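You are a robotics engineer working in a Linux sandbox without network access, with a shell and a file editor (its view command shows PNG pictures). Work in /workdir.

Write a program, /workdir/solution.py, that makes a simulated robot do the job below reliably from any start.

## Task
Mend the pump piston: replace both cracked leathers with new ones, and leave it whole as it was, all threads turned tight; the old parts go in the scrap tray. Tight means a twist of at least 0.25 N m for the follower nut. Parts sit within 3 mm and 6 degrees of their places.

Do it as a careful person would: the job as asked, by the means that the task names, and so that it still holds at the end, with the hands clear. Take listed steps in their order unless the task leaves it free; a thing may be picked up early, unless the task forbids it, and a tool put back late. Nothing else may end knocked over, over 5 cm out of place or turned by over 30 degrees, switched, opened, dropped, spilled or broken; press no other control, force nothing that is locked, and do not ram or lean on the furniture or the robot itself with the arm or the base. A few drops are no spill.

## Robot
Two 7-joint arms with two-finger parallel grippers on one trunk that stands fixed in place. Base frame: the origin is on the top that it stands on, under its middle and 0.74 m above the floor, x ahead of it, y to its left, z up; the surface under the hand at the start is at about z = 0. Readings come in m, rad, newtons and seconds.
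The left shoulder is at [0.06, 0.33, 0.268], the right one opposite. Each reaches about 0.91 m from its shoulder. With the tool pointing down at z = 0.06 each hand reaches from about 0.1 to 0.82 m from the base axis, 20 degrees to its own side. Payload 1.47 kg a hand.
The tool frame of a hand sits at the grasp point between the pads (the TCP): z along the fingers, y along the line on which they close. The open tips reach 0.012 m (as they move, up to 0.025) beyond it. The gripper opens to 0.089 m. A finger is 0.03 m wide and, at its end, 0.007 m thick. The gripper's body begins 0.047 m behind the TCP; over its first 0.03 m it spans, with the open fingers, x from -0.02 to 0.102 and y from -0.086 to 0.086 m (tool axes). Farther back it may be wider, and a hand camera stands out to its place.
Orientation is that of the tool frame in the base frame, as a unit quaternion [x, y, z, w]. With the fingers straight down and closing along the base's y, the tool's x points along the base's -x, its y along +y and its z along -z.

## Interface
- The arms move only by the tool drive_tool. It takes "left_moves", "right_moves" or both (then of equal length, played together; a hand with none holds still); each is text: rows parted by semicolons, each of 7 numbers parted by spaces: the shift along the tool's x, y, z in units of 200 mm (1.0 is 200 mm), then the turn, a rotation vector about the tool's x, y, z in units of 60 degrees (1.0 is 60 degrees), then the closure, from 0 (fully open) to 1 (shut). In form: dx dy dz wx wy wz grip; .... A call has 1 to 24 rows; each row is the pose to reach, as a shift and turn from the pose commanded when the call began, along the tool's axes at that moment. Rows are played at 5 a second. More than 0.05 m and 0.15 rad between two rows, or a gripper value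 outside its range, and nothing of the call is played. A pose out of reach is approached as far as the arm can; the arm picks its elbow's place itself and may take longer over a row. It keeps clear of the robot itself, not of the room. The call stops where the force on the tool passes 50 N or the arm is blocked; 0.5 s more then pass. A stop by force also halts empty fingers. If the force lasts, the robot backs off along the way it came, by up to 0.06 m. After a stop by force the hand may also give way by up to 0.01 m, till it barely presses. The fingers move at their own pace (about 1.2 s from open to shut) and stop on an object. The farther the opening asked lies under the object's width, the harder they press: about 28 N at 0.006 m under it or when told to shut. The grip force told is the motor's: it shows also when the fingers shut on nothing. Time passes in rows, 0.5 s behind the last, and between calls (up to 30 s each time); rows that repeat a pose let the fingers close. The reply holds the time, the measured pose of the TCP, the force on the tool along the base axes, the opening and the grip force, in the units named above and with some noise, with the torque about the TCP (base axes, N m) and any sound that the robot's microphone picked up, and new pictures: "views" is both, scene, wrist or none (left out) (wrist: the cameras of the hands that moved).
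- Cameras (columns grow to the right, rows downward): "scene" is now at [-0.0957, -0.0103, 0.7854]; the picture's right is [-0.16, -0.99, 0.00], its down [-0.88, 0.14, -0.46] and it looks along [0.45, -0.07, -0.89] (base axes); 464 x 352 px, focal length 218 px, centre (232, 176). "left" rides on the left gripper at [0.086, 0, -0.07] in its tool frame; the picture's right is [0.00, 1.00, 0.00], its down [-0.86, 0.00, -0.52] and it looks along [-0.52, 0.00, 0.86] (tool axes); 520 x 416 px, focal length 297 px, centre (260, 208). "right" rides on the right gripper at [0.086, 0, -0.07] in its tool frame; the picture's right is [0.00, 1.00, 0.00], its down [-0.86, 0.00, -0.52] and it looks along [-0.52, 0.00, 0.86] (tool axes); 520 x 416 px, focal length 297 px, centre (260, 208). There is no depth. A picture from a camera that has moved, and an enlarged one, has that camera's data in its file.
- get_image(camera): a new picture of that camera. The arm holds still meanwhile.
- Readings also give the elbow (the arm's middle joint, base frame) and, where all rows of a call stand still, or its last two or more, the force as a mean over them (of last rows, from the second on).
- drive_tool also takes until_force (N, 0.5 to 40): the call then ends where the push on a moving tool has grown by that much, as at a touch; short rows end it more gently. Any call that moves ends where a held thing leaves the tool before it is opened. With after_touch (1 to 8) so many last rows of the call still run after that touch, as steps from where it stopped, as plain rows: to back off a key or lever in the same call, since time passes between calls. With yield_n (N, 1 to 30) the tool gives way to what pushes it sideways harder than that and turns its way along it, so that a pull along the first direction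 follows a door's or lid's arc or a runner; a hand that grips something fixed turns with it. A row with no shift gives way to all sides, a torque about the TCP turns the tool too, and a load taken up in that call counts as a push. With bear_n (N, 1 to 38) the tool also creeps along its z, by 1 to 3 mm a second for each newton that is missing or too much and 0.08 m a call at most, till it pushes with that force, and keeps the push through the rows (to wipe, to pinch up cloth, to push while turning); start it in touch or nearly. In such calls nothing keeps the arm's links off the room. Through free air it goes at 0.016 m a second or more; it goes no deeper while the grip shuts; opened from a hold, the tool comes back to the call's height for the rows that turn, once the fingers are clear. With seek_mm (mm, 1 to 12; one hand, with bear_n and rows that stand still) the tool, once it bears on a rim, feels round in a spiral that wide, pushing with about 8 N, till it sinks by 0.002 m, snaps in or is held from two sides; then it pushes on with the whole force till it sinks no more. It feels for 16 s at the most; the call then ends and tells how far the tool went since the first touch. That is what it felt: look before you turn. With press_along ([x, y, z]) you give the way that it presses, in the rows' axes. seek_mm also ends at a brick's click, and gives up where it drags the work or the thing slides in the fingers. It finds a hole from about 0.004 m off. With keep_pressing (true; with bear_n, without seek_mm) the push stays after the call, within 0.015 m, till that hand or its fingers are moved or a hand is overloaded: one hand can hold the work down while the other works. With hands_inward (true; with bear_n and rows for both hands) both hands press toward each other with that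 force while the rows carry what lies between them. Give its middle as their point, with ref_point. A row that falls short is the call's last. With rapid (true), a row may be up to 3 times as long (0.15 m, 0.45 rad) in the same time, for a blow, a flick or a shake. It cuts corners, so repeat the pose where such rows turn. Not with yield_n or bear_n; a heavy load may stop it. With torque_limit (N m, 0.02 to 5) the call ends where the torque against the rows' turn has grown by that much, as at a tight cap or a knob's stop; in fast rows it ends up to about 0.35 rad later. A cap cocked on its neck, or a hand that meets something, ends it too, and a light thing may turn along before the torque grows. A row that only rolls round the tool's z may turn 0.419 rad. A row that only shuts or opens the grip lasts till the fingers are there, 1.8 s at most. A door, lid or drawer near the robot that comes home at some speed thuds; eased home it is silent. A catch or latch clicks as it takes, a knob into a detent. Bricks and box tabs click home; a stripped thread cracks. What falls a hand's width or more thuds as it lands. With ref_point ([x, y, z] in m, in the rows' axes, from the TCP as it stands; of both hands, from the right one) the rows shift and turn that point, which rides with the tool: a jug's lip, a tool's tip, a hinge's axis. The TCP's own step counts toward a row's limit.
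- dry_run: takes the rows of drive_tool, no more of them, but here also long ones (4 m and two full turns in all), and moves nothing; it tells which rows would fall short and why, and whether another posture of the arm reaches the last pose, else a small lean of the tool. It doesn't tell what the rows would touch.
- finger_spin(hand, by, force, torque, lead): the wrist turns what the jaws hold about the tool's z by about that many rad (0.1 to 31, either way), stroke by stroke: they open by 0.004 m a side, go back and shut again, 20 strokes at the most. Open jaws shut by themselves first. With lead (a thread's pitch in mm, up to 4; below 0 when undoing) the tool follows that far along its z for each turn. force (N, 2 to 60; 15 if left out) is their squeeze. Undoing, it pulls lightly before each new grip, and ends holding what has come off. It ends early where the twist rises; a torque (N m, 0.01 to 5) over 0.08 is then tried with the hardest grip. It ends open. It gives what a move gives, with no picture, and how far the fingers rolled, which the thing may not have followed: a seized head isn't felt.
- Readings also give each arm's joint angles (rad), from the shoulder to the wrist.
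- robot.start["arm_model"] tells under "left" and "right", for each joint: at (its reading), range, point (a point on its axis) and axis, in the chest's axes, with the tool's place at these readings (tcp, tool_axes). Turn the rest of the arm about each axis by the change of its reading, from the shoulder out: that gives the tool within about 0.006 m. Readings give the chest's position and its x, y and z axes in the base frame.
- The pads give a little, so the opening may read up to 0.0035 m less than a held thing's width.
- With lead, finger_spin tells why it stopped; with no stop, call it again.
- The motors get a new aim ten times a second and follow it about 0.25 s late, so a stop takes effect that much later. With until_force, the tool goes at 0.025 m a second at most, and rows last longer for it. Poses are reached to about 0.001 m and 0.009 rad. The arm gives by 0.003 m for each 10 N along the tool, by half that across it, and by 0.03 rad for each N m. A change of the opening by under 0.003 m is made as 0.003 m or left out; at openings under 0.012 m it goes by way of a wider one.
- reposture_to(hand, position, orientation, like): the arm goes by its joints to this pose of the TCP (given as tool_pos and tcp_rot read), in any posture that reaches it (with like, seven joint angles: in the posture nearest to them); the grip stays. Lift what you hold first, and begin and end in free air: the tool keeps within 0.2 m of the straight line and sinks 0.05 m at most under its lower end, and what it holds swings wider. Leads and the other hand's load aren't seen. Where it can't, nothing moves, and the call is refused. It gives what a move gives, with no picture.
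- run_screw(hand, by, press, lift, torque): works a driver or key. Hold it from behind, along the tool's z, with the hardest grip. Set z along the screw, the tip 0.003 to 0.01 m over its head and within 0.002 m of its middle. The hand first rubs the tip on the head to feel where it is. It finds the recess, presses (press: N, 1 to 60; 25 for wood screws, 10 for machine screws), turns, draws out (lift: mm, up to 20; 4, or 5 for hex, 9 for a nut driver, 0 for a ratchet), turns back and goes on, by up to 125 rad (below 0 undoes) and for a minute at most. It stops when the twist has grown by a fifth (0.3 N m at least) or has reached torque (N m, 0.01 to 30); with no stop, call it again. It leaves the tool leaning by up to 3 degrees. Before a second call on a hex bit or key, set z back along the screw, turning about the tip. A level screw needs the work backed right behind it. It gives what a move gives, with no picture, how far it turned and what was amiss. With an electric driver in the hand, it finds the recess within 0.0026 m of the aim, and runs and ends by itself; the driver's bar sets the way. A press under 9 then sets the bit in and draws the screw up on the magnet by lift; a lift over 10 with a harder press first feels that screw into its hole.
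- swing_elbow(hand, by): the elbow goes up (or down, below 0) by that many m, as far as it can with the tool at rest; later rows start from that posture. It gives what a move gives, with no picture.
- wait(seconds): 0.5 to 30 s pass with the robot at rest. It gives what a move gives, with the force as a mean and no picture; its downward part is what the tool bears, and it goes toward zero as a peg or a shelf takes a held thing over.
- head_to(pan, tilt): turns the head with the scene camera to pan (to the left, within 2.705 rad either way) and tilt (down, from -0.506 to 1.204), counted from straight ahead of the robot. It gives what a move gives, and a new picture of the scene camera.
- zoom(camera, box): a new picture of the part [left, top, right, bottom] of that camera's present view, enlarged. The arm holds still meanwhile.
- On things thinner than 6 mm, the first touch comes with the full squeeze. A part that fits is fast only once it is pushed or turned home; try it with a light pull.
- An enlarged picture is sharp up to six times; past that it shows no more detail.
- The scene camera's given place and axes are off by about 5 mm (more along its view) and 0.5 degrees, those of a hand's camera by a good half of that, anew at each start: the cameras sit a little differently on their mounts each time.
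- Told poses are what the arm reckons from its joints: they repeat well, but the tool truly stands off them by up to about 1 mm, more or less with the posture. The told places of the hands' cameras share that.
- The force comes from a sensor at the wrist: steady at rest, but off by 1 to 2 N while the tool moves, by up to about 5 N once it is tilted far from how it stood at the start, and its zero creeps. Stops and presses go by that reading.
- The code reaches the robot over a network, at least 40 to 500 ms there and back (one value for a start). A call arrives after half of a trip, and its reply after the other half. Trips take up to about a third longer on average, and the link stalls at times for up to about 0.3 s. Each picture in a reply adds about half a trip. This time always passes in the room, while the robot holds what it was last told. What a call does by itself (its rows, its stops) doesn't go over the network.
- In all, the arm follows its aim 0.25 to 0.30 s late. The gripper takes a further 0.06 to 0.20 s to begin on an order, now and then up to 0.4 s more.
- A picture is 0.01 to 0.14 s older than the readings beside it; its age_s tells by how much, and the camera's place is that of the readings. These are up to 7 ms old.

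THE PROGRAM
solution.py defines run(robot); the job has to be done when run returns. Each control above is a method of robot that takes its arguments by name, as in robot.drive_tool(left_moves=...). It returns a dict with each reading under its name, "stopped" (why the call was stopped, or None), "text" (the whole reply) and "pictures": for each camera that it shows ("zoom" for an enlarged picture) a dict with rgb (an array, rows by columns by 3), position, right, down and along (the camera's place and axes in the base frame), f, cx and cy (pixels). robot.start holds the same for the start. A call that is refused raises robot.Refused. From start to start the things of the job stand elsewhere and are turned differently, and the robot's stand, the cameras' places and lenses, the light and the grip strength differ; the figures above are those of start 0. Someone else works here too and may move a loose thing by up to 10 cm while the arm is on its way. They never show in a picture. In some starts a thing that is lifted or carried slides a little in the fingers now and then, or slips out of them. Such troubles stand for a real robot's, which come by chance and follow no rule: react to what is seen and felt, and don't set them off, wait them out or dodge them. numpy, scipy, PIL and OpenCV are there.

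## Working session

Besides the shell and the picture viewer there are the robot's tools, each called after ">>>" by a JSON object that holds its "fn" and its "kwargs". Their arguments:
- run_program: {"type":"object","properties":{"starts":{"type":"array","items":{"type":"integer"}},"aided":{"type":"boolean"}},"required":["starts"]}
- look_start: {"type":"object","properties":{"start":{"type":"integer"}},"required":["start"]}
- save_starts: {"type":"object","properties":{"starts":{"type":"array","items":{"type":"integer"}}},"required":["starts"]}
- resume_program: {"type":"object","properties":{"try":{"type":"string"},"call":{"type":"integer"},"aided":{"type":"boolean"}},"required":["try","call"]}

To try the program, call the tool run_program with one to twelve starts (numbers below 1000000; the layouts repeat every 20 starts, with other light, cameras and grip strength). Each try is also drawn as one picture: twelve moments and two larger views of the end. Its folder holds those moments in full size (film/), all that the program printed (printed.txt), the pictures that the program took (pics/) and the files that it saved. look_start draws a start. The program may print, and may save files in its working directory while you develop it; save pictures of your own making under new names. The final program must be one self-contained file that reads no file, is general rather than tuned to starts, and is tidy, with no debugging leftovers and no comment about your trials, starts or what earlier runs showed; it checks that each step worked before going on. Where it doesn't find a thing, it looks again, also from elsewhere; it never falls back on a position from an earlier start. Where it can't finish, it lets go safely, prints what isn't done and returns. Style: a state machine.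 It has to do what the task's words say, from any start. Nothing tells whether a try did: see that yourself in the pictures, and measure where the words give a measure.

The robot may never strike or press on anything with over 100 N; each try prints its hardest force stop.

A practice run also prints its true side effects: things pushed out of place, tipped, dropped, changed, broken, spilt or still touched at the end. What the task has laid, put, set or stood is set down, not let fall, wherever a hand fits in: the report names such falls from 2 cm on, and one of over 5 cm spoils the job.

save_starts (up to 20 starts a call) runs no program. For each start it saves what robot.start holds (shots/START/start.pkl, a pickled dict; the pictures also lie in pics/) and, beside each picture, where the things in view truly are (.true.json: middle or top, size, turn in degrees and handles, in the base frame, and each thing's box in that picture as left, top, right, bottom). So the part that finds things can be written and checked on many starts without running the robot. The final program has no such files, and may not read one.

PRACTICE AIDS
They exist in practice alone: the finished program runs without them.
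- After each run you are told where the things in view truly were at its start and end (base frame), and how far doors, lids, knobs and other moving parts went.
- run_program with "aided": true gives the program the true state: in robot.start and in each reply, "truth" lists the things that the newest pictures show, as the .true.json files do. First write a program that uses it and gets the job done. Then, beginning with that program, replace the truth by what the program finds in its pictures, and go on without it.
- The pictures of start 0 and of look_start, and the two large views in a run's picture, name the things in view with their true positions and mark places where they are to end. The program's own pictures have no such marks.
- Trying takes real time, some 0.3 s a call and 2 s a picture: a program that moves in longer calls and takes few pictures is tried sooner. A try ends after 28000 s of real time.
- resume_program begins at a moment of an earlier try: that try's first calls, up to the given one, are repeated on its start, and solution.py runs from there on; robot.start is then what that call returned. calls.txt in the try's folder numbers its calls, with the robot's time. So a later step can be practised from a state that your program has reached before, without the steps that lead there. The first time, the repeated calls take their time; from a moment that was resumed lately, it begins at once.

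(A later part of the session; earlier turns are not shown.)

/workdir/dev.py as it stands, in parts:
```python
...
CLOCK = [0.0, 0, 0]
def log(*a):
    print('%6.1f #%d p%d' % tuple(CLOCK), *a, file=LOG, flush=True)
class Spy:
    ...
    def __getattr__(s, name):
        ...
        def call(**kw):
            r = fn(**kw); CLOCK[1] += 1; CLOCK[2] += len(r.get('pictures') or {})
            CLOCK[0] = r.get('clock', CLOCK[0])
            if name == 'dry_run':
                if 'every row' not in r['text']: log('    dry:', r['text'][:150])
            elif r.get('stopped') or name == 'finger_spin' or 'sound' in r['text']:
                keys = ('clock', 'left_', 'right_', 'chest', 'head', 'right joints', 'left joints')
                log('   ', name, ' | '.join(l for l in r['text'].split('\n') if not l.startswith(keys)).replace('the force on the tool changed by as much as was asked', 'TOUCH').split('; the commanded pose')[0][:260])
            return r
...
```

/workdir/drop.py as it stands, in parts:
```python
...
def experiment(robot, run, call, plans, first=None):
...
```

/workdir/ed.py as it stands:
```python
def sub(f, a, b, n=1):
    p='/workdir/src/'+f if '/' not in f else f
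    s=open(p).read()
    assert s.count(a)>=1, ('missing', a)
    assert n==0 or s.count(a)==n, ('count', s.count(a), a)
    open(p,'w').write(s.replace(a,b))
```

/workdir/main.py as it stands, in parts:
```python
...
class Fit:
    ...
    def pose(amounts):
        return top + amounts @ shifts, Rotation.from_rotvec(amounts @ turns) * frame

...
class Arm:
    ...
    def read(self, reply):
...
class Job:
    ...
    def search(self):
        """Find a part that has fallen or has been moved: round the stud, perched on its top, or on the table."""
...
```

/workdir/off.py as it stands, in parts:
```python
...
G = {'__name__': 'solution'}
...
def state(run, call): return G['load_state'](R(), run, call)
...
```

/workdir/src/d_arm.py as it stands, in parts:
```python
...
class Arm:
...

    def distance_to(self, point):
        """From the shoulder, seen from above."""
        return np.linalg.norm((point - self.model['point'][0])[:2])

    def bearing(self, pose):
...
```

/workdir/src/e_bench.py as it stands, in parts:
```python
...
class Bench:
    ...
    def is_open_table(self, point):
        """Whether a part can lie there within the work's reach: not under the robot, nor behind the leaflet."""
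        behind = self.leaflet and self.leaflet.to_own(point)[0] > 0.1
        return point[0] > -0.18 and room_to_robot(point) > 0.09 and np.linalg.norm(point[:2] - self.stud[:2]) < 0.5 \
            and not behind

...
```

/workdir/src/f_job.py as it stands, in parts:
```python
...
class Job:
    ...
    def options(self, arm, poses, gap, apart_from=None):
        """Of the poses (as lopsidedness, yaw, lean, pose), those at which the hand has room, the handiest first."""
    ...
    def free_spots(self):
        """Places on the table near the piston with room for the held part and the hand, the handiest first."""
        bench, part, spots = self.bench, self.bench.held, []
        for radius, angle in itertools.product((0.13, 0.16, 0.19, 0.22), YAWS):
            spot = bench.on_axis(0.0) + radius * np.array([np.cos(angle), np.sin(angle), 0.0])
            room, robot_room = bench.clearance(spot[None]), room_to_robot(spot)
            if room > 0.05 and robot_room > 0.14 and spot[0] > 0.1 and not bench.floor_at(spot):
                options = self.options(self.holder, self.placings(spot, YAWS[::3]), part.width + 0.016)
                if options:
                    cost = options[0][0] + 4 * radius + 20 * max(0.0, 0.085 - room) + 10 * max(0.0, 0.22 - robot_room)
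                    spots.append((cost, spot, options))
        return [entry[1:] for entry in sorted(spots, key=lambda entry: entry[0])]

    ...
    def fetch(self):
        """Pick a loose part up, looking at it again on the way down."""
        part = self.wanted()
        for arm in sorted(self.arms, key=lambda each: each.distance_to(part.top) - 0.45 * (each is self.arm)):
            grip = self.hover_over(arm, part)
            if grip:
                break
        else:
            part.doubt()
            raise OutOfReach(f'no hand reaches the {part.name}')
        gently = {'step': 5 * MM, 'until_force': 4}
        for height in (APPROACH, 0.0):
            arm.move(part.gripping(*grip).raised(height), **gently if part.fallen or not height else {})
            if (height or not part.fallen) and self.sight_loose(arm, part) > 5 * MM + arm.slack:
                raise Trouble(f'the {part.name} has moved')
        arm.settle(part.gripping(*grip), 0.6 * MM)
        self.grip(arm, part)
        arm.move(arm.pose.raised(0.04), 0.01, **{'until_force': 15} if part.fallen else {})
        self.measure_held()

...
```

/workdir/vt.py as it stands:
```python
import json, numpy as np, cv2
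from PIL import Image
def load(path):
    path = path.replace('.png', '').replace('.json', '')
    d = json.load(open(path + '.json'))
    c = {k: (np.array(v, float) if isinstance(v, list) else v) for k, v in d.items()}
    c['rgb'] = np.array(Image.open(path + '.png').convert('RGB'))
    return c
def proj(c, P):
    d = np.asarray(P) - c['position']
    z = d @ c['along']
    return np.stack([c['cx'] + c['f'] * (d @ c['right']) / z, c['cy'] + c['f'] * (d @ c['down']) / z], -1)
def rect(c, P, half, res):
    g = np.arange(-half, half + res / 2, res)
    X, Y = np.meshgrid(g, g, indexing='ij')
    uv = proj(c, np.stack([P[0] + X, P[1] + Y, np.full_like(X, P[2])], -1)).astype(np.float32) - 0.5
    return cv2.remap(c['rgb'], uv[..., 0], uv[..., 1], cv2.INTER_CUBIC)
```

```bash
cd /workdir && cut -c1-220 runs/054_start137/log.txt
```

```text
 420.6 #175 p0 STATE search lower new leather [ 0.3 -0.1  1.   2.1  0.1  1.1 -0.2]
 426.6 #178 p0    reposture right [ 1.   0.   0.2  1.5 -0.   1.6 -0.4]
 430.4 #182 p1       fit s0.34 d [  0.44  -2.84 -10.49] col [-0.7   0.15  0.38]
 430.4 #182 p1    sight_on_piston False [0.1625 0.1058 0.016 ]
 430.4 #183 p2       tumbled s0.50 [0.1926 0.0724 0.1616] [-0.08 -0.73  0.68]  col [-0.85  0.01  0.03] 2.5s
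 430.4 #183 p2    find_tumbled False at [0.1797 0.0895 0.147 ] 
 440.7 #189 p4       tumbled s1.34 [-0.102   0.0807  0.0111] [-0. -0.  1.]  col [-0.11  0.36  0.31] 2.5s
 440.7 #189 p4    find_tumbled True at [-0.0955  0.0828  0.014 ] [-0.099   0.0815  0.008 ] axis [0. 0. 1.] 
 440.7 #189 p4 STATE fetch lower new leather [ 1.1 -0.4  0.1  2.3  0.3  0.9 -0.5]
 440.7 #190 p4     dry: right hand would fall short: row 3, 4, 5, 6, 7, 8, 9, 10, 11 (row 3: the arm would meet the robot's body; short by 0.049 m and 0.087 rad; no clear pos
 440.7 #191 p4     dry: right hand would fall short: row 6, 7, 8, 9, 10, 11, 12, 13, 14 (row 6: the arm would meet the robot's body; short by 0.044 m and 0.0 rad; no clear po
 440.7 #192 p4     dry: right hand would fall short: row 3, 4, 5, 6, 7, 8, 9, 10, 11 (row 3: the arm would meet the robot's body; short by 0.049 m and 0.087 rad; no clear pos
 440.7 #193 p4     dry: right hand would fall short: row 6, 7, 8, 9, 10, 11, 12, 13, 14 (row 6: the arm would meet the robot's body; short by 0.044 m and 0.0 rad; no clear po
 440.7 #194 p4     dry: right hand would fall short: row 3, 4, 5, 6, 7, 8, 9, 10, 11 (row 3: the arm would meet the robot's body; short by 0.049 m and 0.087 rad; no clear pos
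 440.7 #195 p4     dry: right hand would fall short: row 6, 7, 8, 9, 10, 11, 12, 13, 14 (row 6: the arm would meet the robot's body; short by 0.044 m and 0.0 rad; no clear po
 440.7 #196 p4     dry: right hand would fall short: row 3, 4, 5, 6, 7, 8, 9, 10, 11 (row 3: the arm would meet the robot's body; short by 0.059 m and 0.14 rad; no clear post
 440.7 #197 p4     dry: right hand would fall short: row 6, 7, 8, 9, 10, 11, 12, 13, 14 (row 6: the arm would meet the robot's body; short by 0.044 m and 0.0 rad; no clear po
 440.7 #198 p4     dry: right hand would fall short: row 3, 4, 5, 6, 7, 8, 9, 10, 11 (row 3: the arm would meet the robot's body; short by 0.049 m and 0.105 rad; no clear pos
 440.7 #199 p4     dry: right hand would fall short: row 6, 7, 8, 9, 10, 11, 12, 13, 14 (row 6: the arm would meet the robot's body; short by 0.044 m and 0.0 rad; no clear po
 440.7 #200 p4     dry: right hand would fall short: row 3, 4, 5, 6, 7, 8, 9, 10, 11 (row 3: the arm would meet the robot's body; short by 0.059 m and 0.175 rad; no clear pos
 440.7 #201 p4     dry: right hand would fall short: row 6, 7, 8, 9, 10, 11, 12, 13, 14 (row 6: the arm would meet the robot's body; short by 0.044 m and 0.0 rad; no clear po
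 440.7 #202 p4     dry: right hand would fall short: row 3, 4, 5, 6, 7, 8, 9, 10, 11 (row 3: the arm would meet the robot's body; short by 0.039 m and 0.122 rad; no clear pos
 440.7 #203 p4     dry: right hand would fall short: row 6, 7, 8, 9, 10, 11, 12, 13, 14 (row 6: the arm would meet the robot's body; short by 0.044 m and 0.0 rad; no clear po
 440.7 #204 p4     dry: right hand would fall short: row 3, 4, 5, 6, 7, 8, 9, 10, 11 (row 3: the arm would meet the robot's body; short by 0.059 m and 0.209 rad; no clear pos
 440.7 #205 p4     dry: right hand would fall short: row 6, 7, 8, 9, 10, 11, 12, 13, 14 (row 6: the arm would meet the robot's body; short by 0.044 m and 0.0 rad; no clear po
 440.7 #206 p4     dry: right hand would fall short: row 3, 4, 5, 6, 7, 8, 9, 10, 11 (row 3: the arm would meet the robot's body; short by 0.039 m and 0.14 rad; another postu
 440.7 #207 p4     dry: right hand would fall short: row 6, 7, 8, 9, 10, 11, 12, 13, 14 (row 6: the arm would meet the robot's body; short by 0.114 m and 0.0 rad; another pos
 440.7 #208 p4     dry: right hand would fall short: row 3, 4, 5, 6, 7, 8, 9, 10, 11 (row 3: the arm would meet the robot's body; short by 0.073 m and 0.332 rad; no clear pos
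 440.7 #209 p4     dry: right hand would fall short: row 6, 7, 8, 9, 10, 11, 12, 13, 14 (row 6: the arm would meet the robot's body; short by 0.076 m and 0.0 rad; no clear po
 440.7 #210 p4     dry: right hand would fall short: row 3, 4, 5, 6, 7, 8, 9, 10, 11 (row 3: the arm would meet the robot's body; short by 0.111 m and 0.489 rad; no clear pos
 440.7 #211 p4     dry: right hand would fall short: row 6, 7, 8, 9, 10, 11, 12, 13, 14 (row 6: the arm would meet the robot's body; short by 0.098 m and 0.0 rad; no clear po
 440.7 #212 p4     dry: right hand would fall short: row 3, 4, 5, 6, 7, 8, 9, 10, 11 (row 3: the arm would meet the robot's body; short by 0.07 m and 0.367 rad; no clear post
 440.7 #213 p4     dry: right hand would fall short: row 6, 7, 8, 9, 10, 11, 12, 13, 14 (row 6: the arm would meet the robot's body; short by 0.083 m and 0.0 rad; no clear po
 440.7 #214 p4     dry: right hand would fall short: row 3, 4, 5, 6, 7, 8, 9, 10, 11 (row 3: the arm would meet the robot's body; short by 0.107 m and 0.559 rad; no clear pos
 440.7 #215 p4     dry: right hand would fall short: row 6, 7, 8, 9, 10, 11, 12, 13, 14 (row 6: the arm would meet the robot's body; short by 0.083 m and 0.0 rad; no clear po
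 440.7 #216 p4     dry: right hand would fall short: row 3, 4, 5, 6, 7, 8, 9, 10, 11 (row 3: the arm would meet the robot's body; short by 0.079 m and 0.471 rad; no clear pos
 440.7 #217 p4     dry: right hand would fall short: row 6, 7, 8, 9, 10, 11, 12, 13, 14 (row 6: the arm would meet the robot's body; short by 0.098 m and 0.0 rad; no clear po
 440.7 #218 p4     dry: right hand would fall short: row 3, 4, 5, 6, 7, 8, 9, 10, 11 (row 3: the arm would meet the robot's body; short by 0.091 m and 0.541 rad; no clear pos
 440.7 #219 p4     dry: right hand would fall short: row 6, 7, 8, 9, 10, 11, 12, 13, 14 (row 6: the arm would meet the robot's body; short by 0.069 m and 0.0 rad; no clear po
 440.7 #220 p4     dry: right hand would fall short: row 3, 4, 5, 6, 7, 8, 9, 10, 11 (row 3: the arm would meet the robot's body; short by 0.074 m and 0.506 rad; no clear pos
 440.7 #221 p4     dry: right hand would fall short: row 6, 7, 8, 9, 10, 11, 12, 13, 14 (row 6: the arm would meet the robot's body; short by 0.044 m and 0.0 rad; no clear po
 440.7 #222 p4     dry: right hand would fall short: row 3, 4, 5, 6, 7, 8, 9, 10, 11 (row 3: the arm would meet the robot's body; short by 0.088 m and 0.611 rad; no clear pos
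 440.7 #223 p4     dry: right hand would fall short: row 6, 7, 8, 9, 10, 11, 12, 13, 14 (row 6: the arm would meet the robot's body; short by 0.114 m and 0.0 rad; no clear po
 440.7 #224 p4     dry: right hand would fall short: row 3, 4, 5, 6, 7, 8, 9, 10, 11 (row 3: the arm would meet the robot's body; short by 0.05 m and 0.384 rad; no clear post
 440.7 #225 p4     dry: right hand would fall short: row 5, 6, 7, 8, 9, 10, 11, 12, 13, 14 (row 5: the arm would meet the robot's body; short by 0.008 m and 0.0 rad; no clear
 440.7 #226 p4     dry: right hand would fall short: row 3, 4, 5, 6, 7, 8, 9, 10, 11 (row 3: the arm would meet the robot's body; short by 0.096 m and 0.733 rad; no clear pos
 440.7 #227 p4     dry: right hand would fall short: row 6, 7, 8, 9, 10, 11, 12, 13, 14 (row 6: the arm would meet the robot's body; short by 0.055 m and 0.0 rad; no clear po
 440.7 #228 p4     dry: right hand would fall short: row 3, 4, 5, 6, 7, 8, 9, 10, 11 (row 3: the arm would meet the robot's body; short by 0.035 m and 0.297 rad; no clear pos
 440.7 #229 p4     dry: right hand would fall short: row 7, 8, 9, 10, 11, 12, 13, 14, 15, 16 (row 7: the arm would meet the robot's body; short by 0.015 m and 0.227 rad; no c
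 440.7 #230 p4     dry: right hand would fall short: row 3, 4, 5, 6, 7, 8, 9, 10, 11 (row 3: the arm would meet the robot's body; short by 0.104 m and 0.89 rad; no clear post
 440.7 #231 p4     dry: right hand would fall short: row 6, 7, 8, 9, 10, 11, 12, 13, 14 (row 6: the arm would meet the robot's body; short by 0.055 m and 0.0 rad; no clear po
 440.7 #232 p4     dry: right hand would fall short: row 3, 4, 5, 6, 7, 8, 9, 10, 11 (row 3: the arm would meet the robot's body; short by 0.037 m and 0.349 rad; no clear pos
 440.7 #233 p4     dry: right hand would fall short: row 7, 8, 9, 10, 11, 12, 13, 14, 15 (row 7: the arm would meet the robot's body; short by 0.039 m and 0.611 rad; no clear
 440.7 #234 p4     dry: right hand would fall short: row 3, 4, 5, 6, 7, 8, 9, 10, 11 (row 3: the arm would meet the robot's body; short by 0.083 m and 0.07 rad; no clear post
 440.7 #235 p4     dry: right hand would fall short: row 6, 7, 8, 9, 10, 11, 12, 13, 14 (row 6: the arm would meet the robot's body; short by 0.083 m and 0.0 rad; no clear po
 440.7 #236 p4     dry: right hand would fall short: row 3, 4, 5, 6, 7, 8, 9, 10, 11 (row 3: the arm would meet the robot's body; short by 0.049 m and 0.105 rad; another post
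 440.7 #237 p4    plan right yaw -90 lean -0.2 via [[0.18, 0.106, 0.361], [0.3, 0.095, 0.22], [-0.099, 0.084, 0.22], [-0.099, 0.084, 0.098]]
 468.4 #242 p6       tumbled s1.22 [-0.1     0.0807  0.0145] [-0.  0.  1.]  col [-0.41  0.39  0.35] 2.5s
 468.4 #242 p6    find_tumbled True at [-0.099   0.0815  0.008 ] [-0.1     0.0813  0.008 ] axis [0. 0. 1.] 
 478.6 #246 p8       tumbled s1.22 [-0.1006  0.0807  0.0154] [-0. -0.  1.]  col [-0.39  0.4   0.36] 2.6s
 478.6 #246 p8    find_tumbled True at [-0.1     0.0813  0.008 ] [-0.1006  0.0812  0.008 ] axis [0. 0. 1.] 
 490.1 #250 p9       fit s0.74 d [-0.03 -0.69  0.28] col [-0.74  0.36  0.24]
 490.1 #250 p9       fit s0.37 d [1.   3.77 2.43] col [-0.73  0.35  0.24]
 490.1 #250 p9    measure_held [-0.4705 -0.0249 12.1515] tilt -11.5 base [-0.1     0.0811  0.056 ] gap 0.0499 F [ 0.1  0.  -0.7]
 490.1 #250 p9 STATE lay_aside lower new leather [ 0.9  0.6  1.1  2.1 -0.5  1.   0.8]
 490.1 #251 p9     dry: right hand would fall short: row 2, 3, 4, 5, 6, 7, 8, 9, 10, 11, 12 (row 2: the arm would meet the other arm; short by 0.066 m and 0.0 rad; no clear p
 490.1 #252 p9     dry: right hand would fall short: row 5, 6, 13 (row 5: the arm is stretched; short by 0.025 m and 0.0 rad; no clear posture reaches the last pose from here
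 490.1 #253 p9     dry: right hand would fall short: row 2, 3, 4, 5, 6, 7, 8, 9, 10, 11, 12 (row 2: the arm would meet the other arm; short by 0.065 m and 0.122 rad; no clear
 490.1 #254 p9     dry: right hand would fall short: row 5, 13 (row 5: the arm is stretched; short by 0.018 m and 0.0 rad; no clear posture reaches the last pose from here; i
 490.1 #255 p9     dry: right hand would fall short: row 2, 3, 4, 5, 6, 7, 8, 9, 10, 11, 12 (row 2: the arm would meet the other arm; short by 0.057 m and 0.105 rad; another 
 490.1 #256 p9    plan right yaw -45 lean 0.0 via [[-0.1, 0.084, 0.22], [0.3, 0.194, 0.22], [0.235, 0.304, 0.22], [0.235, 0.304, 0.098]]
 503.9 #262 p11       fit s0.69 d [-0.02  0.06  0.02] col [-1.03  0.39  0.31]
 503.9 #262 p11       fit s0.39 d [-5.28  5.13  4.12] col [-1.05  0.37  0.35]
 503.9 #262 p11    measure_held [-0.4191 -0.0019 12.1155] tilt -11.6 base [0.2367 0.3019 0.0616] gap 0.0499 F [ 0.   0.  -0.4]
 509.1 #264 p11     drive_tool stopped in row 6 (right hand): TOUCH
 513.0 #267 p12       fit s0.75 d [0.35 0.04 0.  ] col [-0.5   0.4   0.36]
 513.0 #267 p12    find_level lower new leather True [0.2368 0.3028 0.016 ]
 513.0 #267 p12 STATE fetch lower new leather [ 0.9  1.1  1.   1.  -1.   1.5 -0.6]
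 522.4 #271 p12    reposture right [ 1.1 -0.7 -0.3  1.6 -0.3  2.3 -1.5]
 525.7 #273 p12    reposture left [ 0.1 -0.6 -0.   1.6  0.   2.2 -1.5]
 525.7 #274 p12     dry: left hand would fall short: row 5, 7, 8 (row 5: the arm would meet the robot's body; short by 0.03 m and 0.0 rad; another posture of the arm reaches t
 525.7 #275 p12     dry: left hand would fall short: row 8, 9 (row 8: the arm would meet the robot's body; short by 0.009 m and 0.0 rad; another posture of the arm reaches the
 525.7 #276 p12     dry: left hand would fall short: row 7, 8 (row 7: the arm would meet the robot's body; short by 0.008 m and 0.0 rad; another posture of the arm reaches the
 525.7 #277 p12     dry: left hand would fall short: row 8, 9 (row 8: the arm would meet the robot's body; short by 0.008 m and 0.0 rad; another posture of the arm reaches the
 525.7 #278 p12     dry: left hand would fall short: row 5, 7, 8 (row 5: the arm would meet the robot's body; short by 0.03 m and 0.0 rad; another posture of the arm reaches t
 525.7 #279 p12     dry: left hand would fall short: row 6, 8, 9 (row 6: the arm would meet the robot's body; short by 0.03 m and 0.0 rad; another posture of the arm reaches t
 525.7 #280 p12     dry: left hand would fall short: row 7, 8 (row 7: the arm would meet the robot's body; short by 0.008 m and 0.0 rad; another posture of the arm reaches the
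 525.7 #281 p12     dry: left hand would fall short: row 8, 9 (row 8: the arm would meet the robot's body; short by 0.008 m and 0.0 rad; another posture of the arm reaches the
 525.7 #282 p12     dry: left hand would fall short: row 7, 8 (row 7: the arm would meet the robot's body; short by 0.008 m and 0.0 rad; another posture of the arm reaches the
 525.7 #283 p12     dry: left hand would fall short: row 8, 9 (row 8: the arm would meet the robot's body; short by 0.008 m and 0.0 rad; another posture of the arm reaches the
 525.7 #284 p12     dry: left hand would fall short: row 6, 8, 9, 10 (row 6: the arm would meet the robot's body; short by 0.03 m and 0.0 rad; another posture of the arm reach
 525.7 #285 p12     dry: left hand would fall short: row 7, 9, 10, 11 (row 7: the arm would meet the robot's body; short by 0.03 m and 0.0 rad; another posture of the arm reac
 525.7 #286 p12     dry: left hand would fall short: row 7, 8 (row 7: the arm would meet the robot's body; short by 0.008 m and 0.0 rad; another posture of the arm reaches the
 525.7 #287 p12     dry: left hand would fall short: row 8, 9 (row 8: the arm would meet the robot's body; short by 0.008 m and 0.0 rad; another posture of the arm reaches the
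 525.7 #288 p12     dry: left hand would fall short: row 7, 8 (row 7: the arm would meet the robot's body; short by 0.008 m and 0.0 rad; another posture of the arm reaches the
 525.7 #289 p12     dry: left hand would fall short: row 8, 9 (row 8: the arm would meet the robot's body; short by 0.008 m and 0.0 rad; another posture of the arm reaches the
 525.7 #290 p12     dry: left hand would fall short: row 7, 8 (row 7: the arm would meet the robot's body; short by 0.008 m and 0.0 rad; another posture of the arm reaches the
 525.7 #291 p12     dry: left hand would fall short: row 8, 9 (row 8: the arm would meet the robot's body; short by 0.008 m and 0.0 rad; another posture of the arm reaches the
 525.7 #292 p12     dry: left hand would fall short: row 7, 8 (row 7: the arm would meet the robot's body; short by 0.008 m and 0.0 rad; another posture of the arm reaches the
< truncated lines 100-109 >
...nd would fall short: row 7, 8 (row 7: the arm would meet the robot's body; short by 0.009 m and 0.0 rad; another posture of the arm reaches the
 525.7 #303 p12     dry: left hand would fall short: row 8, 9 (row 8: the arm would meet the robot's body; short by 0.008 m and 0.0 rad; another posture of the arm reaches the
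 525.7 #304 p12     dry: left hand would fall short: row 7, 8 (row 7: the arm would meet the robot's body; short by 0.008 m and 0.0 rad; another posture of the arm reaches the
 525.7 #305 p12     dry: left hand would fall short: row 8, 9 (row 8: the arm would meet the robot's body; short by 0.008 m and 0.0 rad; another posture of the arm reaches the
 525.7 #306 p12     dry: left hand would fall short: row 6, 7, 8, 9, 10 (row 6: joint 4, 7 at its end (1 is at the shoulder); short by 0.038 m and 0.0 rad; another posture of 
 525.7 #307 p12     dry: left hand would fall short: row 7, 8, 9, 10, 11 (row 7: joint 4, 7 at its end (1 is at the shoulder); short by 0.038 m and 0.0 rad; another posture of
 525.7 #308 p12     dry: left hand would fall short: row 7, 8 (row 7: the arm would meet the robot's body; short by 0.009 m and 0.0 rad; another posture of the arm reaches the
 525.7 #309 p12     dry: left hand would fall short: row 8, 9 (row 8: the arm would meet the robot's body; short by 0.008 m and 0.0 rad; another posture of the arm reaches the
 525.7 #310 p12     dry: left hand would fall short: row 7, 8 (row 7: the arm would meet the robot's body; short by 0.006 m and 0.0 rad; another posture of the arm reaches the
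 525.7 #311 p12     dry: left hand would fall short: row 8, 9 (row 8: the arm would meet the robot's body; short by 0.006 m and 0.0 rad; another posture of the arm reaches the
 525.7 #312 p12     dry: left hand would fall short: row 7, 8 (row 7: the arm would meet the robot's body; short by 0.008 m and 0.0 rad; another posture of the arm reaches the
 525.7 #313 p12     dry: left hand would fall short: row 8, 9 (row 8: the arm would meet the robot's body; short by 0.008 m and 0.0 rad; another posture of the arm reaches the
 525.7 #314 p12     dry: left hand would fall short: row 6, 7, 8, 9, 10, 11 (row 6: joint 4, 7 at its end (1 is at the shoulder); short by 0.076 m and 0.0 rad; another posture
 525.7 #315 p12     dry: left hand would fall short: row 7, 8, 9, 10, 11, 12 (row 7: joint 4, 7 at its end (1 is at the shoulder); short by 0.076 m and 0.0 rad; another postur
 525.7 #316 p12     dry: left hand would fall short: row 7, 8 (row 7: the arm would meet the robot's body; short by 0.008 m and 0.0 rad; another posture of the arm reaches the
 525.7 #317 p12     dry: left hand would fall short: row 8, 9 (row 8: the arm would meet the robot's body; short by 0.008 m and 0.0 rad; another posture of the arm reaches the
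 525.7 #318 p12     dry: left hand would fall short: row 7 (row 7: the arm would meet the robot's body; short by 0.005 m and 0.0 rad; another posture of the arm reaches the la
 525.7 #319 p12     dry: left hand would fall short: row 9 (row 9: the arm would meet the robot's body; short by 0.009 m and 0.0 rad; another posture of the arm reaches the la
 525.7 #320 p12     dry: left hand would fall short: row 7, 8 (row 7: joint 4 at its end (1 is at the shoulder); short by 0.011 m and 0.0 rad; another posture of the arm reach
 525.7 #321 p12     dry: left hand would fall short: row 8, 9 (row 8: joint 4 at its end (1 is at the shoulder); short by 0.011 m and 0.0 rad; another posture of the arm reach
 525.7 #322 p12     dry: left hand would fall short: row 5, 7, 8 (row 5: the arm would meet the robot's body; short by 0.025 m and 0.0 rad; another posture of the arm reaches 
 525.7 #323 p12     dry: left hand would fall short: row 8, 9 (row 8: the arm would meet the robot's body; short by 0.006 m and 0.0 rad; another posture of the arm reaches the
 525.7 #324 p12    plan left yaw -105 lean -0.2 via [[0.251, 0.32, 0.55], [0.237, 0.305, 0.22], [0.237, 0.305, 0.098]]
 551.0 #328 p13       fit s0.80 d [-2.24  0.92  0.  ] col [-0.35  0.39  0.38]
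 551.0 #328 p13    find_level lower new leather True [0.2345 0.3037 0.016 ]
 554.1 #330 p14       fit s0.71 d [0.58 1.12 0.  ] col [-0.32  0.38  0.33]
 554.1 #330 p14    find_level lower new leather True [0.2351 0.3048 0.016 ]
 560.1 #332 p15       fit s0.50 d [1.77 7.46 0.  ] col [-0.47  0.34  0.26]
 560.1 #332 p15    find_level lower new leather True [0.2369 0.3123 0.016 ]
 565.4 #336 p16       fit s0.76 d [-4.37 -9.27 -6.16] col [-0.49  0.34  0.26]
 565.4 #336 p16    measure_held [-8.8238 -1.8108 20.4379] tilt -11.6 base [0.2327 0.3024 0.0498] gap 0.0508 F [-0.4  0.1  0.1]
 565.4 #336 p16 STATE lay_aside lower new leather [ 0.7 -1.4 -1.3  3.1 -1.1  1.4  1.9]
 565.4 #337 p16     dry: left hand would fall short: row 6 (row 6: joint 4 at its end (1 is at the shoulder); short by 0.008 m and 0.0 rad; another posture of the arm reaches 
 565.4 #338 p16     dry: left hand would fall short: row 7 (row 7: joint 4 at its end (1 is at the shoulder); short by 0.008 m and 0.0 rad; another posture of the arm reaches 
 565.4 #339 p16    plan left yaw -135 lean 0.0 via [[0.238, 0.314, 0.22], [0.247, 0.31, 0.22], [0.247, 0.31, 0.104]]
 574.8 #344 p18       fit s0.86 d [-0.09 -0.05 -0.08] col [-0.43  0.32  0.25]
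 574.8 #344 p18    measure_held [-8.9052 -1.8402 20.5392] tilt -11.5 base [0.2355 0.3019 0.0602] gap 0.0508 F [-0.4 -0.1  0. ]
 581.0 #346 p18     drive_tool stopped in row 12 (left hand): TOUCH
 584.8 #349 p19       fit s0.82 d [3.01 4.5  0.  ] col [-0.23  0.36  0.29]
 584.8 #349 p19    find_level lower new leather True [0.2403 0.3069 0.016 ]
 584.8 #349 p19 STATE fetch lower new leather [ 1.  -1.5 -1.2  2.9 -1.   1.6  1.6]
 593.8 #352 p19    reposture left [ 0.1 -0.9 -0.   2.2 -0.   1.8 -1.4]
 593.8 #353 p19     dry: left hand would fall short: row 5, 8 (row 5: the arm would meet the robot's body; short by 0.033 m and 0.0 rad; another posture of the arm reaches the
 593.8 #354 p19     dry: left hand would fall short: row 8, 9 (row 8: the arm would meet the robot's body; short by 0.008 m and 0.0 rad; another posture of the arm reaches the
 593.8 #355 p19     dry: left hand would fall short: row 7, 8 (row 7: the arm would meet the robot's body; short by 0.008 m and 0.0 rad; another posture of the arm reaches the
 593.8 #356 p19     dry: left hand would fall short: row 8, 9 (row 8: the arm would meet the robot's body; short by 0.008 m and 0.0 rad; another posture of the arm reaches the
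 593.8 #357 p19     dry: left hand would fall short: row 5, 8 (row 5: the arm would meet the robot's body; short by 0.033 m and 0.0 rad; another posture of the arm reaches the
 593.8 #358 p19     dry: left hand would fall short: row 6, 9 (row 6: the arm would meet the robot's body; short by 0.033 m and 0.0 rad; another posture of the arm reaches the
 593.8 #359 p19     dry: left hand would fall short: row 7, 8 (row 7: the arm would meet the robot's body; short by 0.008 m and 0.0 rad; another posture of the arm reaches the
 593.8 #360 p19     dry: left hand would fall short: row 8, 9 (row 8: the arm would meet the robot's body; short by 0.005 m and 0.0 rad; another posture of the arm reaches the
 593.8 #361 p19     dry: left hand would fall short: row 6, 8, 9 (row 6: the arm would meet the robot's body; short by 0.033 m and 0.0 rad; another posture of the arm reaches 
 593.8 #362 p19     dry: left hand would fall short: row 7, 9, 10 (row 7: the arm would meet the robot's body; short by 0.033 m and 0.0 rad; another posture of the arm reaches
 593.8 #363 p19     dry: left hand would fall short: row 7, 8 (row 7: the arm would meet the robot's body; short by 0.003 m and 0.0 rad; another posture of the arm reaches the
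 593.8 #364 p19     dry: left hand would fall short: row 9 (row 9: the arm would meet the robot's body; short by 0.012 m and 0.0 rad; another posture of the arm reaches the la
 593.8 #365 p19     dry: left hand would fall short: row 8 (row 8: the arm would meet the robot's body; short by 0.012 m and 0.0 rad; another posture of the arm reaches the la
 593.8 #366 p19     dry: left hand would fall short: row 9 (row 9: the arm would meet the robot's body; short by 0.012 m and 0.0 rad; another posture of the arm reaches the la
 593.8 #367 p19     dry: left hand would fall short: row 8 (row 8: the arm would meet the robot's body; short by 0.012 m and 0.0 rad; another posture of the arm reaches the la
 593.8 #368 p19     dry: left hand would fall short: row 9 (row 9: the arm would meet the robot's body; short by 0.011 m and 0.0 rad; another posture of the arm reaches the la
 593.8 #369 p19     dry: left hand would fall short: row 8 (row 8: the arm would meet the robot's body; short by 0.011 m and 0.0 rad; another posture of the arm reaches the la
 593.8 #370 p19     dry: left hand would fall short: row 9 (row 9: the arm would meet the robot's body; short by 0.012 m and 0.0 rad; another posture of the arm reaches the la
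 593.8 #371 p19     dry: left hand would fall short: row 8 (row 8: the arm would meet the robot's body; short by 0.011 m and 0.0 rad; another posture of the arm reaches the la
 593.8 #372 p19     dry: left hand would fall short: row 9 (row 9: the arm would meet the robot's body; short by 0.012 m and 0.0 rad; another posture of the arm reaches the la
 593.8 #373 p19     dry: left hand would fall short: row 8 (row 8: the arm would meet the robot's body; short by 0.012 m and 0.0 rad; another posture of the arm reaches the la
 593.8 #374 p19     dry: left hand would fall short: row 9 (row 9: the arm would meet the robot's body; short by 0.011 m and 0.0 rad; another posture of the arm reaches the la
 593.8 #375 p19     dry: left hand would fall short: row 8 (row 8: the arm would meet the robot's body; short by 0.012 m and 0.0 rad; another posture of the arm reaches the la
 593.8 #376 p19     dry: left hand would fall short: row 9 (row 9: the arm would meet the robot's body; short by 0.012 m and 0.0 rad; another posture of the arm reaches the la
 593.8 #377 p19     dry: left hand would fall short: row 8 (row 8: the arm would meet the robot's body; short by 0.011 m and 0.0 rad; another posture of the arm reaches the la
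 593.8 #378 p19     dry: left hand would fall short: row 9 (row 9: the arm would meet the robot's body; short by 0.012 m and 0.0 rad; another posture of the arm reaches the la
 593.8 #379 p19     dry: left hand would fall short: row 8 (row 8: the arm would meet the robot's body; short by 0.012 m and 0.0 rad; another posture of the arm reaches the la
 593.8 #380 p19     dry: left hand would fall short: row 9 (row 9: the arm would meet the robot's body; short by 0.012 m and 0.0 rad; another posture of the arm reaches the la
 593.8 #381 p19     dry: left hand would fall short: row 8 (row 8: the arm would meet the robot's body; short by 0.011 m and 0.0 rad; another posture of the arm reaches the la
 593.8 #382 p19     dry: left hand would fall short: row 9 (row 9: the arm would meet the robot's body; short by 0.011 m and 0.0 rad; another posture of the arm reaches the la
 593.8 #383 p19     dry: left hand would fall short: row 6, 7, 8, 9, 10 (row 6: the arm would meet the robot's body; short by 0.031 m and 0.0 rad; another posture of the arm r
 593.8 #384 p19     dry: left hand would fall short: row 7, 8, 9, 10, 11 (row 7: the arm would meet the robot's body; short by 0.031 m and 0.0 rad; another posture of the arm 
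 593.8 #385 p19     dry: left hand would fall short: row 8 (row 8: the arm would meet the robot's body; short by 0.011 m and 0.0 rad; another posture of the arm reaches the la
 593.8 #386 p19     dry: left hand would fall short: row 9 (row 9: the arm would meet the robot's body; short by 0.011 m and 0.0 rad; another posture of the arm reaches the la
 593.8 #387 p19     dry: left hand would fall short: row 8 (row 8: the arm would meet the robot's body; short by 0.012 m and 0.0 rad; another posture of the arm reaches the la
 593.8 #388 p19     dry: left hand would fall short: row 9 (row 9: the arm would meet the robot's body; short by 0.012 m and 0.0 rad; another posture of the arm reaches the la
 593.8 #389 p19     dry: left hand would fall short: row 8 (row 8: the arm would meet the robot's body; short by 0.012 m and 0.0 rad; another posture of the arm reaches the la
 593.8 #390 p19     dry: left hand would fall short: row 9 (row 9: the arm would meet the robot's body; short by 0.012 m and 0.0 rad; another posture of the arm reaches the la
 593.8 #391 p19     dry: left hand would fall short: row 8 (row 8: the arm would meet the robot's body; short by 0.012 m and 0.0 rad; another posture of the arm reaches the la
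 593.8 #392 p19     dry: left hand would fall short: row 9 (row 9: the arm would meet the robot's body; short by 0.012 m and 0.0 rad; another posture of the arm reaches the la
 593.8 #393 p19     dry: left hand would fall short: row 6, 7, 8, 9, 10, 11 (row 6: joint 4, 7 at its end (1 is at the shoulder); short by 0.069 m and 0.0 rad; another posture
 593.8 #394 p19     dry: left hand would fall short: row 7, 8, 9, 10, 11, 12 (row 7: joint 4, 7 at its end (1 is at the shoulder); short by 0.069 m and 0.0 rad; another postur
 593.8 #395 p19     dry: left hand would fall short: row 8 (row 8: the arm would meet the robot's body; short by 0.011 m and 0.0 rad; another posture of the arm reaches the la
 593.8 #396 p19     dry: left hand would fall short: row 9 (row 9: the arm would meet the robot's body; short by 0.011 m and 0.0 rad; another posture of the arm reaches the la
 593.8 #397 p19    plan left yaw -90 lean 0.2 via [[0.25, 0.308, 0.401], [0.24, 0.304, 0.22], [0.24, 0.304, 0.098]]
 617.8 #401 p20       fit s0.86 d [-3.75 -3.88  0.  ] col [-0.35  0.39  0.36]
 617.8 #401 p20    find_level lower new leather True [0.2365 0.3031 0.016 ]
 621.0 #403 p21       fit s0.84 d [0.19 1.61 0.  ] col [-0.38  0.39  0.36]
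 621.0 #403 p21    find_level lower new leather True [0.2367 0.3047 0.016 ]
 625.8 #405 p22       fit s0.65 d [0.99 3.3  0.  ] col [-0.58  0.35  0.3 ]
 625.8 #405 p22    find_level lower new leather True [0.2377 0.308  0.016 ]
 632.7 #410 p23       fit s0.87 d [-1.84 -5.26 -6.06] col [-0.88  0.34  0.28]
 632.7 #410 p23    measure_held [-6.2556 -1.8048 17.2677] tilt 11.2 base [0.2349 0.3025 0.0499] gap 0.0508 F [-0.5 -0.3 -0.1]
 632.7 #410 p23 STATE lay_aside lower new leather [ 0.8 -0.9 -0.7  3.1 -0.8  1.1  2.5]
 632.7 #411 p23    plan left yaw -135 lean 0.0 via [[0.237, 0.305, 0.22], [0.337, 0.132, 0.22], [0.337, 0.132, 0.104]]
 641.4 #416 p25       fit s0.89 d [-0.21 -0.21  0.08] col [-0.87  0.33  0.23]
 641.4 #416 p25    measure_held [-6.5327 -1.8062 17.1362] tilt 11.3 base [0.3336 0.1309 0.0616] gap 0.0504 F [-0.4  0.   0.1]
 647.5 #418 p25     drive_tool stopped in row 13 (left hand): TOUCH
 651.4 #421 p26       fit s0.81 d [1.3  1.57 0.  ] col [-0.29  0.36  0.28]
 651.4 #421 p26    find_level lower new leather True [0.3354 0.1327 0.016 ]
 669.1 #427 p26    reposture left [ 1.1 -0.7 -0.3  1.5 -0.3  2.3 -1.5]
 669.1 #427 p26 END
```

```bash
cd /workdir && python3 - <<'EOF'
s=open('dev.py').read()
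s=s.replace("""                if 'every row' not in r['text']: log('    dry:', r['text'][:150])
""","""                if 'every row' not in r['text']:
                    DRY.append(r['text'].split('(row')[-1].split(';')[0].split(': ')[-1][:30])
""")
s=s.replace("""def log(*a):
""","""DRY = []
def log(*a):
    if DRY:
        c = dict(Counter(DRY)); DRY.clear(); log('    dry:', c)
""")
open('dev.py','w').write(s)
EOF
python3 - <<'EOF'
import cv2, numpy as np, json
ims=[]
for s in (1000,1001,1002):
    ims.append(np.hstack([cv2.imread(f'/workdir/shots/{s}/pics/000_{h}.png') for h in ('left','right')]))
    for h in ('left','right'): print(json.load(open(f'/workdir/shots/{s}/pics/000_{h}.json')))
cv2.imwrite('/workdir/pics/m.png',np.vstack(ims))
EOF
```

```text
{'position': [0.2981, 0.0769, 0.4034], 'right': [-0.0001, 1.0, 0.0006], 'down': [0.8556, -0.0002, 0.5176], 'along': [0.5176, 0.0005, -0.8556], 'f': 297.4, 'cx': 260.0, 'cy': 208.0, 'age_s': 0.017}
{'position': [0.2482, -0.2014, 0.466], 'right': [0.0007, 1.0, 0.0007], 'down': [0.856, -0.0009, 0.5169], 'along': [0.5169, 0.0003, -0.856], 'f': 297.4, 'cx': 260.0, 'cy': 208.0, 'age_s': 0.035}
{'position': [0.4027, 0.0831, 0.4317], 'right': [-0.0015, 1.0, 0.0005], 'down': [0.8557, 0.0011, 0.5174], 'along': [0.5174, 0.0012, -0.8557], 'f': 297.4, 'cx': 260.0, 'cy': 208.0, 'age_s': 0.026}
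{'position': [0.2191, -0.2449, 0.4827], 'right': [-0.0006, 1.0, -0.0006], 'down': [0.8565, 0.0009, 0.5161], 'along': [0.5161, -0.0002, -0.8565], 'f': 297.4, 'cx': 260.0, 'cy': 208.0, 'age_s': 0.04}
{'position': [0.3003, 0.0596, 0.3781], 'right': [0.0034, 1.0, -0.0012], 'down': [0.8552, -0.0023, 0.5184], 'along': [0.5184, -0.0028, -0.8552], 'f': 297.4, 'cx': 260.0, 'cy': 208.0, 'age_s': 0.048}
{'position': [0.3418, -0.2746, 0.4248], 'right': [0.0013, 1.0, -0.0007], 'down': [0.8558, -0.0008, 0.5173], 'along': [0.5173, -0.0012, -0.8558], 'f': 297.4, 'cx': 260.0, 'cy': 208.0, 'age_s': 0.046}
```

View /workdir/pics/m.png

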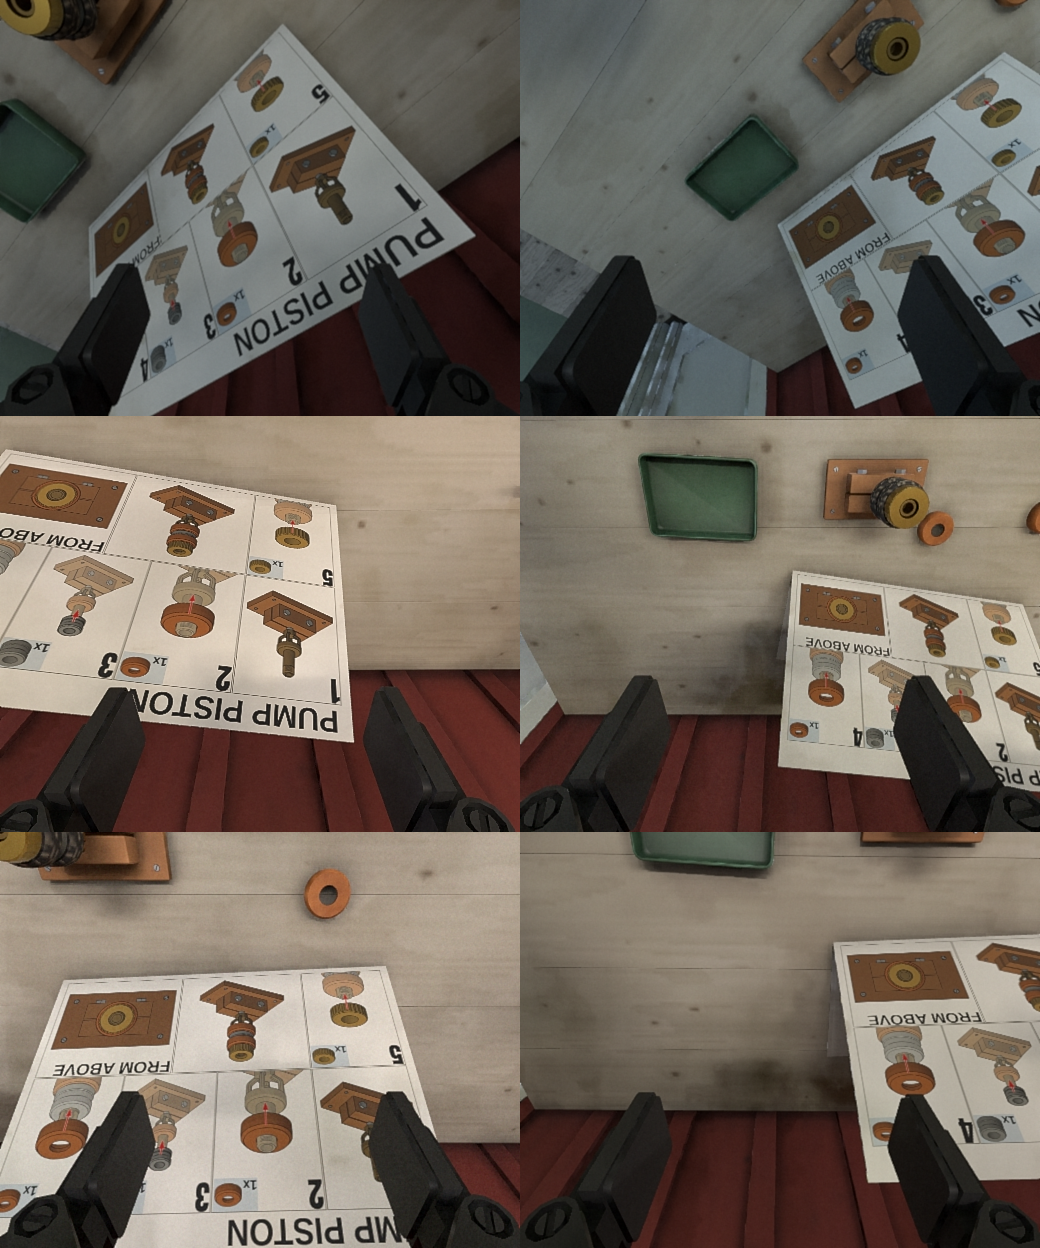

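```bash
cd /workdir && cat > sl.py <<'EOF'
from off import *
import re
G['log']=lambda *a:None
n=0
for d in sorted(sum((glob.glob('runs/'+a+'*') for a in sys.argv[1:]),[])):
    try: L=open(d+'/log.txt').read().split('\n')
    except OSError: continue
    if 'STATE survey' not in L[0]: continue
    n+=1; run=d[5:]; ev=None; st=''
    for l in L:
        w=l.split()
        if 'STATE' in l and 'recover' not in l and 'search' not in l: 
            if ev: print(ev); ev=None
            st=' '.join(l.split('STATE ')[1].split('[')[0].split())
        if 'TROUBLE' in l and ('left the' in l): ev=f'{run} {st}:'; first=True
        if ev and 'STATE recover' in l and first:
            job=state(run,int(w[1][1:])); p=job.holder.pose.position; ev+=f' hand {np.round(p,3)} dstud {np.linalg.norm(p[:2]-job.bench.stud[:2]):.3f}'; first=False
        if ev and 'sight_on_piston True' in l: ev+=' ON STUD'
        m=re.search(r'find_tumbled True at \[.*?\] \[(.*?)\] axis \[(.*?)\] ?(\w*)',l)
        if ev and m:
            q=np.array(m.group(1).split(),float); ev+=f' -> z {q[2]:.3f} moved {np.linalg.norm(q[:2]-p[:2]):.3f} axis z {m.group(2).split()[2]} {m.group(3)}'
    if ev: print(ev)
print(n,'runs')
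EOF
python3 sl.py 02 03 04 05
```

```text
026_start17 thread_on follower nut: hand [0.201 0.084 0.22 ] dstud 0.021 -> z 0.009 moved 0.060 axis z 1. 
026_start17 fetch follower nut: hand [0.263 0.071 0.074] dstud 0.085 -> z 0.008 moved 0.004 axis z 1. 
026_start6 lay_aside follower nut: hand [0.29  0.222 0.22 ] dstud 0.084 -> z 0.008 moved 0.020 axis z 1. 
041_start100 lay_aside follower nut: hand [ 0.275 -0.252  0.045] dstud 0.160 -> z 0.008 moved 0.002 axis z 1. 
041_start100 fetch spacer: hand [ 0.163 -0.16   0.07 ] dstud 0.131 -> z 0.015 moved 0.005 axis z 1. 
041_start100 thread_on upper new leather: hand [0.211 0.09  0.22 ] dstud 0.193 -> z 0.011 moved 0.002 axis z 0.99 
041_start101 lay_aside follower nut: hand [ 0.183 -0.136  0.22 ] dstud 0.101 -> z 0.008 moved 0.019 axis z 1. 
041_start101 lay_aside follower nut: hand [ 0.194 -0.124  0.218] dstud 0.088 -> z 0.008 moved 0.003 axis z 1. 
041_start101 lay_aside follower nut: hand [ 0.154 -0.14   0.22 ] dstud 0.129 -> z 0.011 moved 0.006 axis z 0.99 
041_start101 fetch follower nut: hand [ 0.154 -0.143  0.068] dstud 0.130 -> z 0.009 moved 0.001 axis z 1. 
041_start101 fetch follower nut: hand [ 0.156 -0.143  0.057] dstud 0.129 -> z 0.009 moved 0.001 axis z 1. 
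041_start103 lay_aside follower nut: hand [ 0.276 -0.219  0.22 ] dstud 0.127 -> z 0.008 moved 0.009 axis z 1. 
041_start103 thread_on spacer: hand [ 0.164 -0.157  0.194] dstud 0.130 -> z 0.014 moved 0.076 axis z 1. 
041_start105 unscrew: hand [ 0.28  -0.11   0.221] dstud 0.001 -> z 0.022 moved 0.366 axis z 0.42 
041_start105 thread_on spacer: hand [ 0.407 -0.075  0.202] dstud 0.132 -> z 0.015 moved 0.003 axis z 1. 
043_start113 unscrew: hand [ 0.23  -0.061  0.182] dstud 0.001 ON STUD
043_start118 thread_on lower new leather: hand [ 0.313 -0.     0.22 ] dstud 0.212 -> z 0.008 moved 0.004 axis z 1. 
043_start118 fetch lower new leather: hand [ 0.31  -0.001  0.066] dstud 0.211 -> z 0.008 moved 0.014 axis z 1. 
043_start119 lay_aside spacer: hand [0.238 0.043 0.075] dstud 0.158 -> z 0.013 moved 0.002 axis z 1. 
051_start1087 thread_on spacer: hand [ 0.195 -0.08   0.183] dstud 0.090 -> z 0.013 moved 0.002 axis z 1. 
052_start125 thread_on upper new leather: hand [ 0.29  -0.076  0.219] dstud 0.036 -> z 0.008 moved 0.146 axis z 1. 
052_start132 lay_aside spacer: hand [0.276 0.109 0.22 ] dstud 0.175 -> z 0.018 moved 0.066 axis z 0.98 
053_start130 thread_on upper new leather: hand [0.34  0.005 0.221] dstud 0.129 -> z 0.008 moved 0.002 axis z 1. 
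053_start130 fetch follower nut: hand [0.266 0.136 0.067] dstud 0.200 -> z 0.008 moved 0.002 axis z 1. 
053_start136 pull_off: hand [ 0.23  -0.06   0.176] dstud 0.001 ON STUD
053_start136 thread_on lower new leather: hand [0.348 0.128 0.135] dstud 0.221 -> z 0.008 moved 0.003 axis z 1. 
053_start137 thread_on lower new leather: hand [0.162 0.106 0.22 ] dstud 0.024
053_start139 fetch follower nut: hand [ 0.155 -0.144  0.067] dstud 0.130 -> z 0.008 moved 0.003 axis z 1. 
053_start142 thread_on spacer: hand [0.281 0.05  0.167] dstud 0.161 -> z 0.013 moved 0.006 axis z 1. 
74 runs
```

```bash
cd /workdir && cat > e1.py <<'EOF'
from ed import sub
sub('d_arm.py', '''    def distance_to(self, point):
        """From the shoulder, seen from above."""
        return np.linalg.norm((point - self.model['point'][0])[:2])
''', '''    def strain_at(self, point):
        """How far a point on the table lies outside the ring round the shoulder in which the hand works at ease."""
        distance = np.linalg.norm((point - self.model['point'][0])[:2])
        return max(0.0, 0.26 - distance, distance - 0.66)
''')
sub('f_job.py', "key=lambda each: each.distance_to(part.top) - 0.45 * (each is self.arm)):", "key=lambda each: each.strain_at(part.top) - 0.03 * (each is self.arm)):")
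sub('f_job.py', '''                    cost = options[0][0] + 4 * radius + 20 * max(0.0, 0.085 - room) + 10 * max(0.0, 0.22 - robot_room)
''', '''                    cost = options[0][0] + 4 * radius + 20 * max(0.0, 0.085 - room) \\
                        + 10 * max(0.0, 0.22 - robot_room) + 30 * self.arm.strain_at(spot)
''')
sub('e_bench.py', '''        """Whether a part can lie there within the work's reach: not under the robot, nor behind the leaflet."""''',
 '''        """Whether a part can lie there within reach: not under or behind the robot, nor behind the leaflet."""''')
EOF
python3 e1.py; grep -n distance_to src/*.py; cat > x1.py <<'EOF'
def run(robot):
    experiment(robot, '053_start137', 175, {})
EOF
python3 build.py dev.py drop.py x1.py; python3 lint.py
```

```text
1694 lines
```

>>> {"fn": "resume_program", "kwargs": {"try": "053_start137", "call": 175}}

```text
start 137: the program ran to its end; ended at 807 s after 222 calls; force stops 0; side effects: none; picture: runs/055_start137/film.png
truly, at the start (base frame, m): new leather middle [0.072, 0.189, 0.008], turned 151.0 degrees; new leather middle [0.27, 0.202, 0.008], turned 142.0 degrees; follower nut middle [0.18, 0.09, 0.143], turned -90.0 degrees; cracked leather middle [0.18, 0.09, 0.096], turned -90.0 degrees; cracked leather middle [0.18, 0.09, 0.127], turned -90.0 degrees; scrap tray top [0.19, -0.16, 0.004], turned -93.0 degrees; leaflet middle [0.506, -0.041, 0.133], turned -85.0 degrees
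truly, at the end (base frame, m): new leather middle [0.18, 0.089, 0.096], turned -36.0 degrees; new leather middle [0.18, 0.09, 0.127], turned 141.0 degrees; follower nut middle [0.18, 0.09, 0.143], turned 0.0 degrees; cracked leather middle [0.192, -0.193, 0.012], turned -80.0 degrees; cracked leather middle [0.194, -0.121, 0.012], turned -88.0 degrees; scrap tray top [0.19, -0.16, 0.004], turned -93.0 degrees
The piston is mended and the nut is tight.
```

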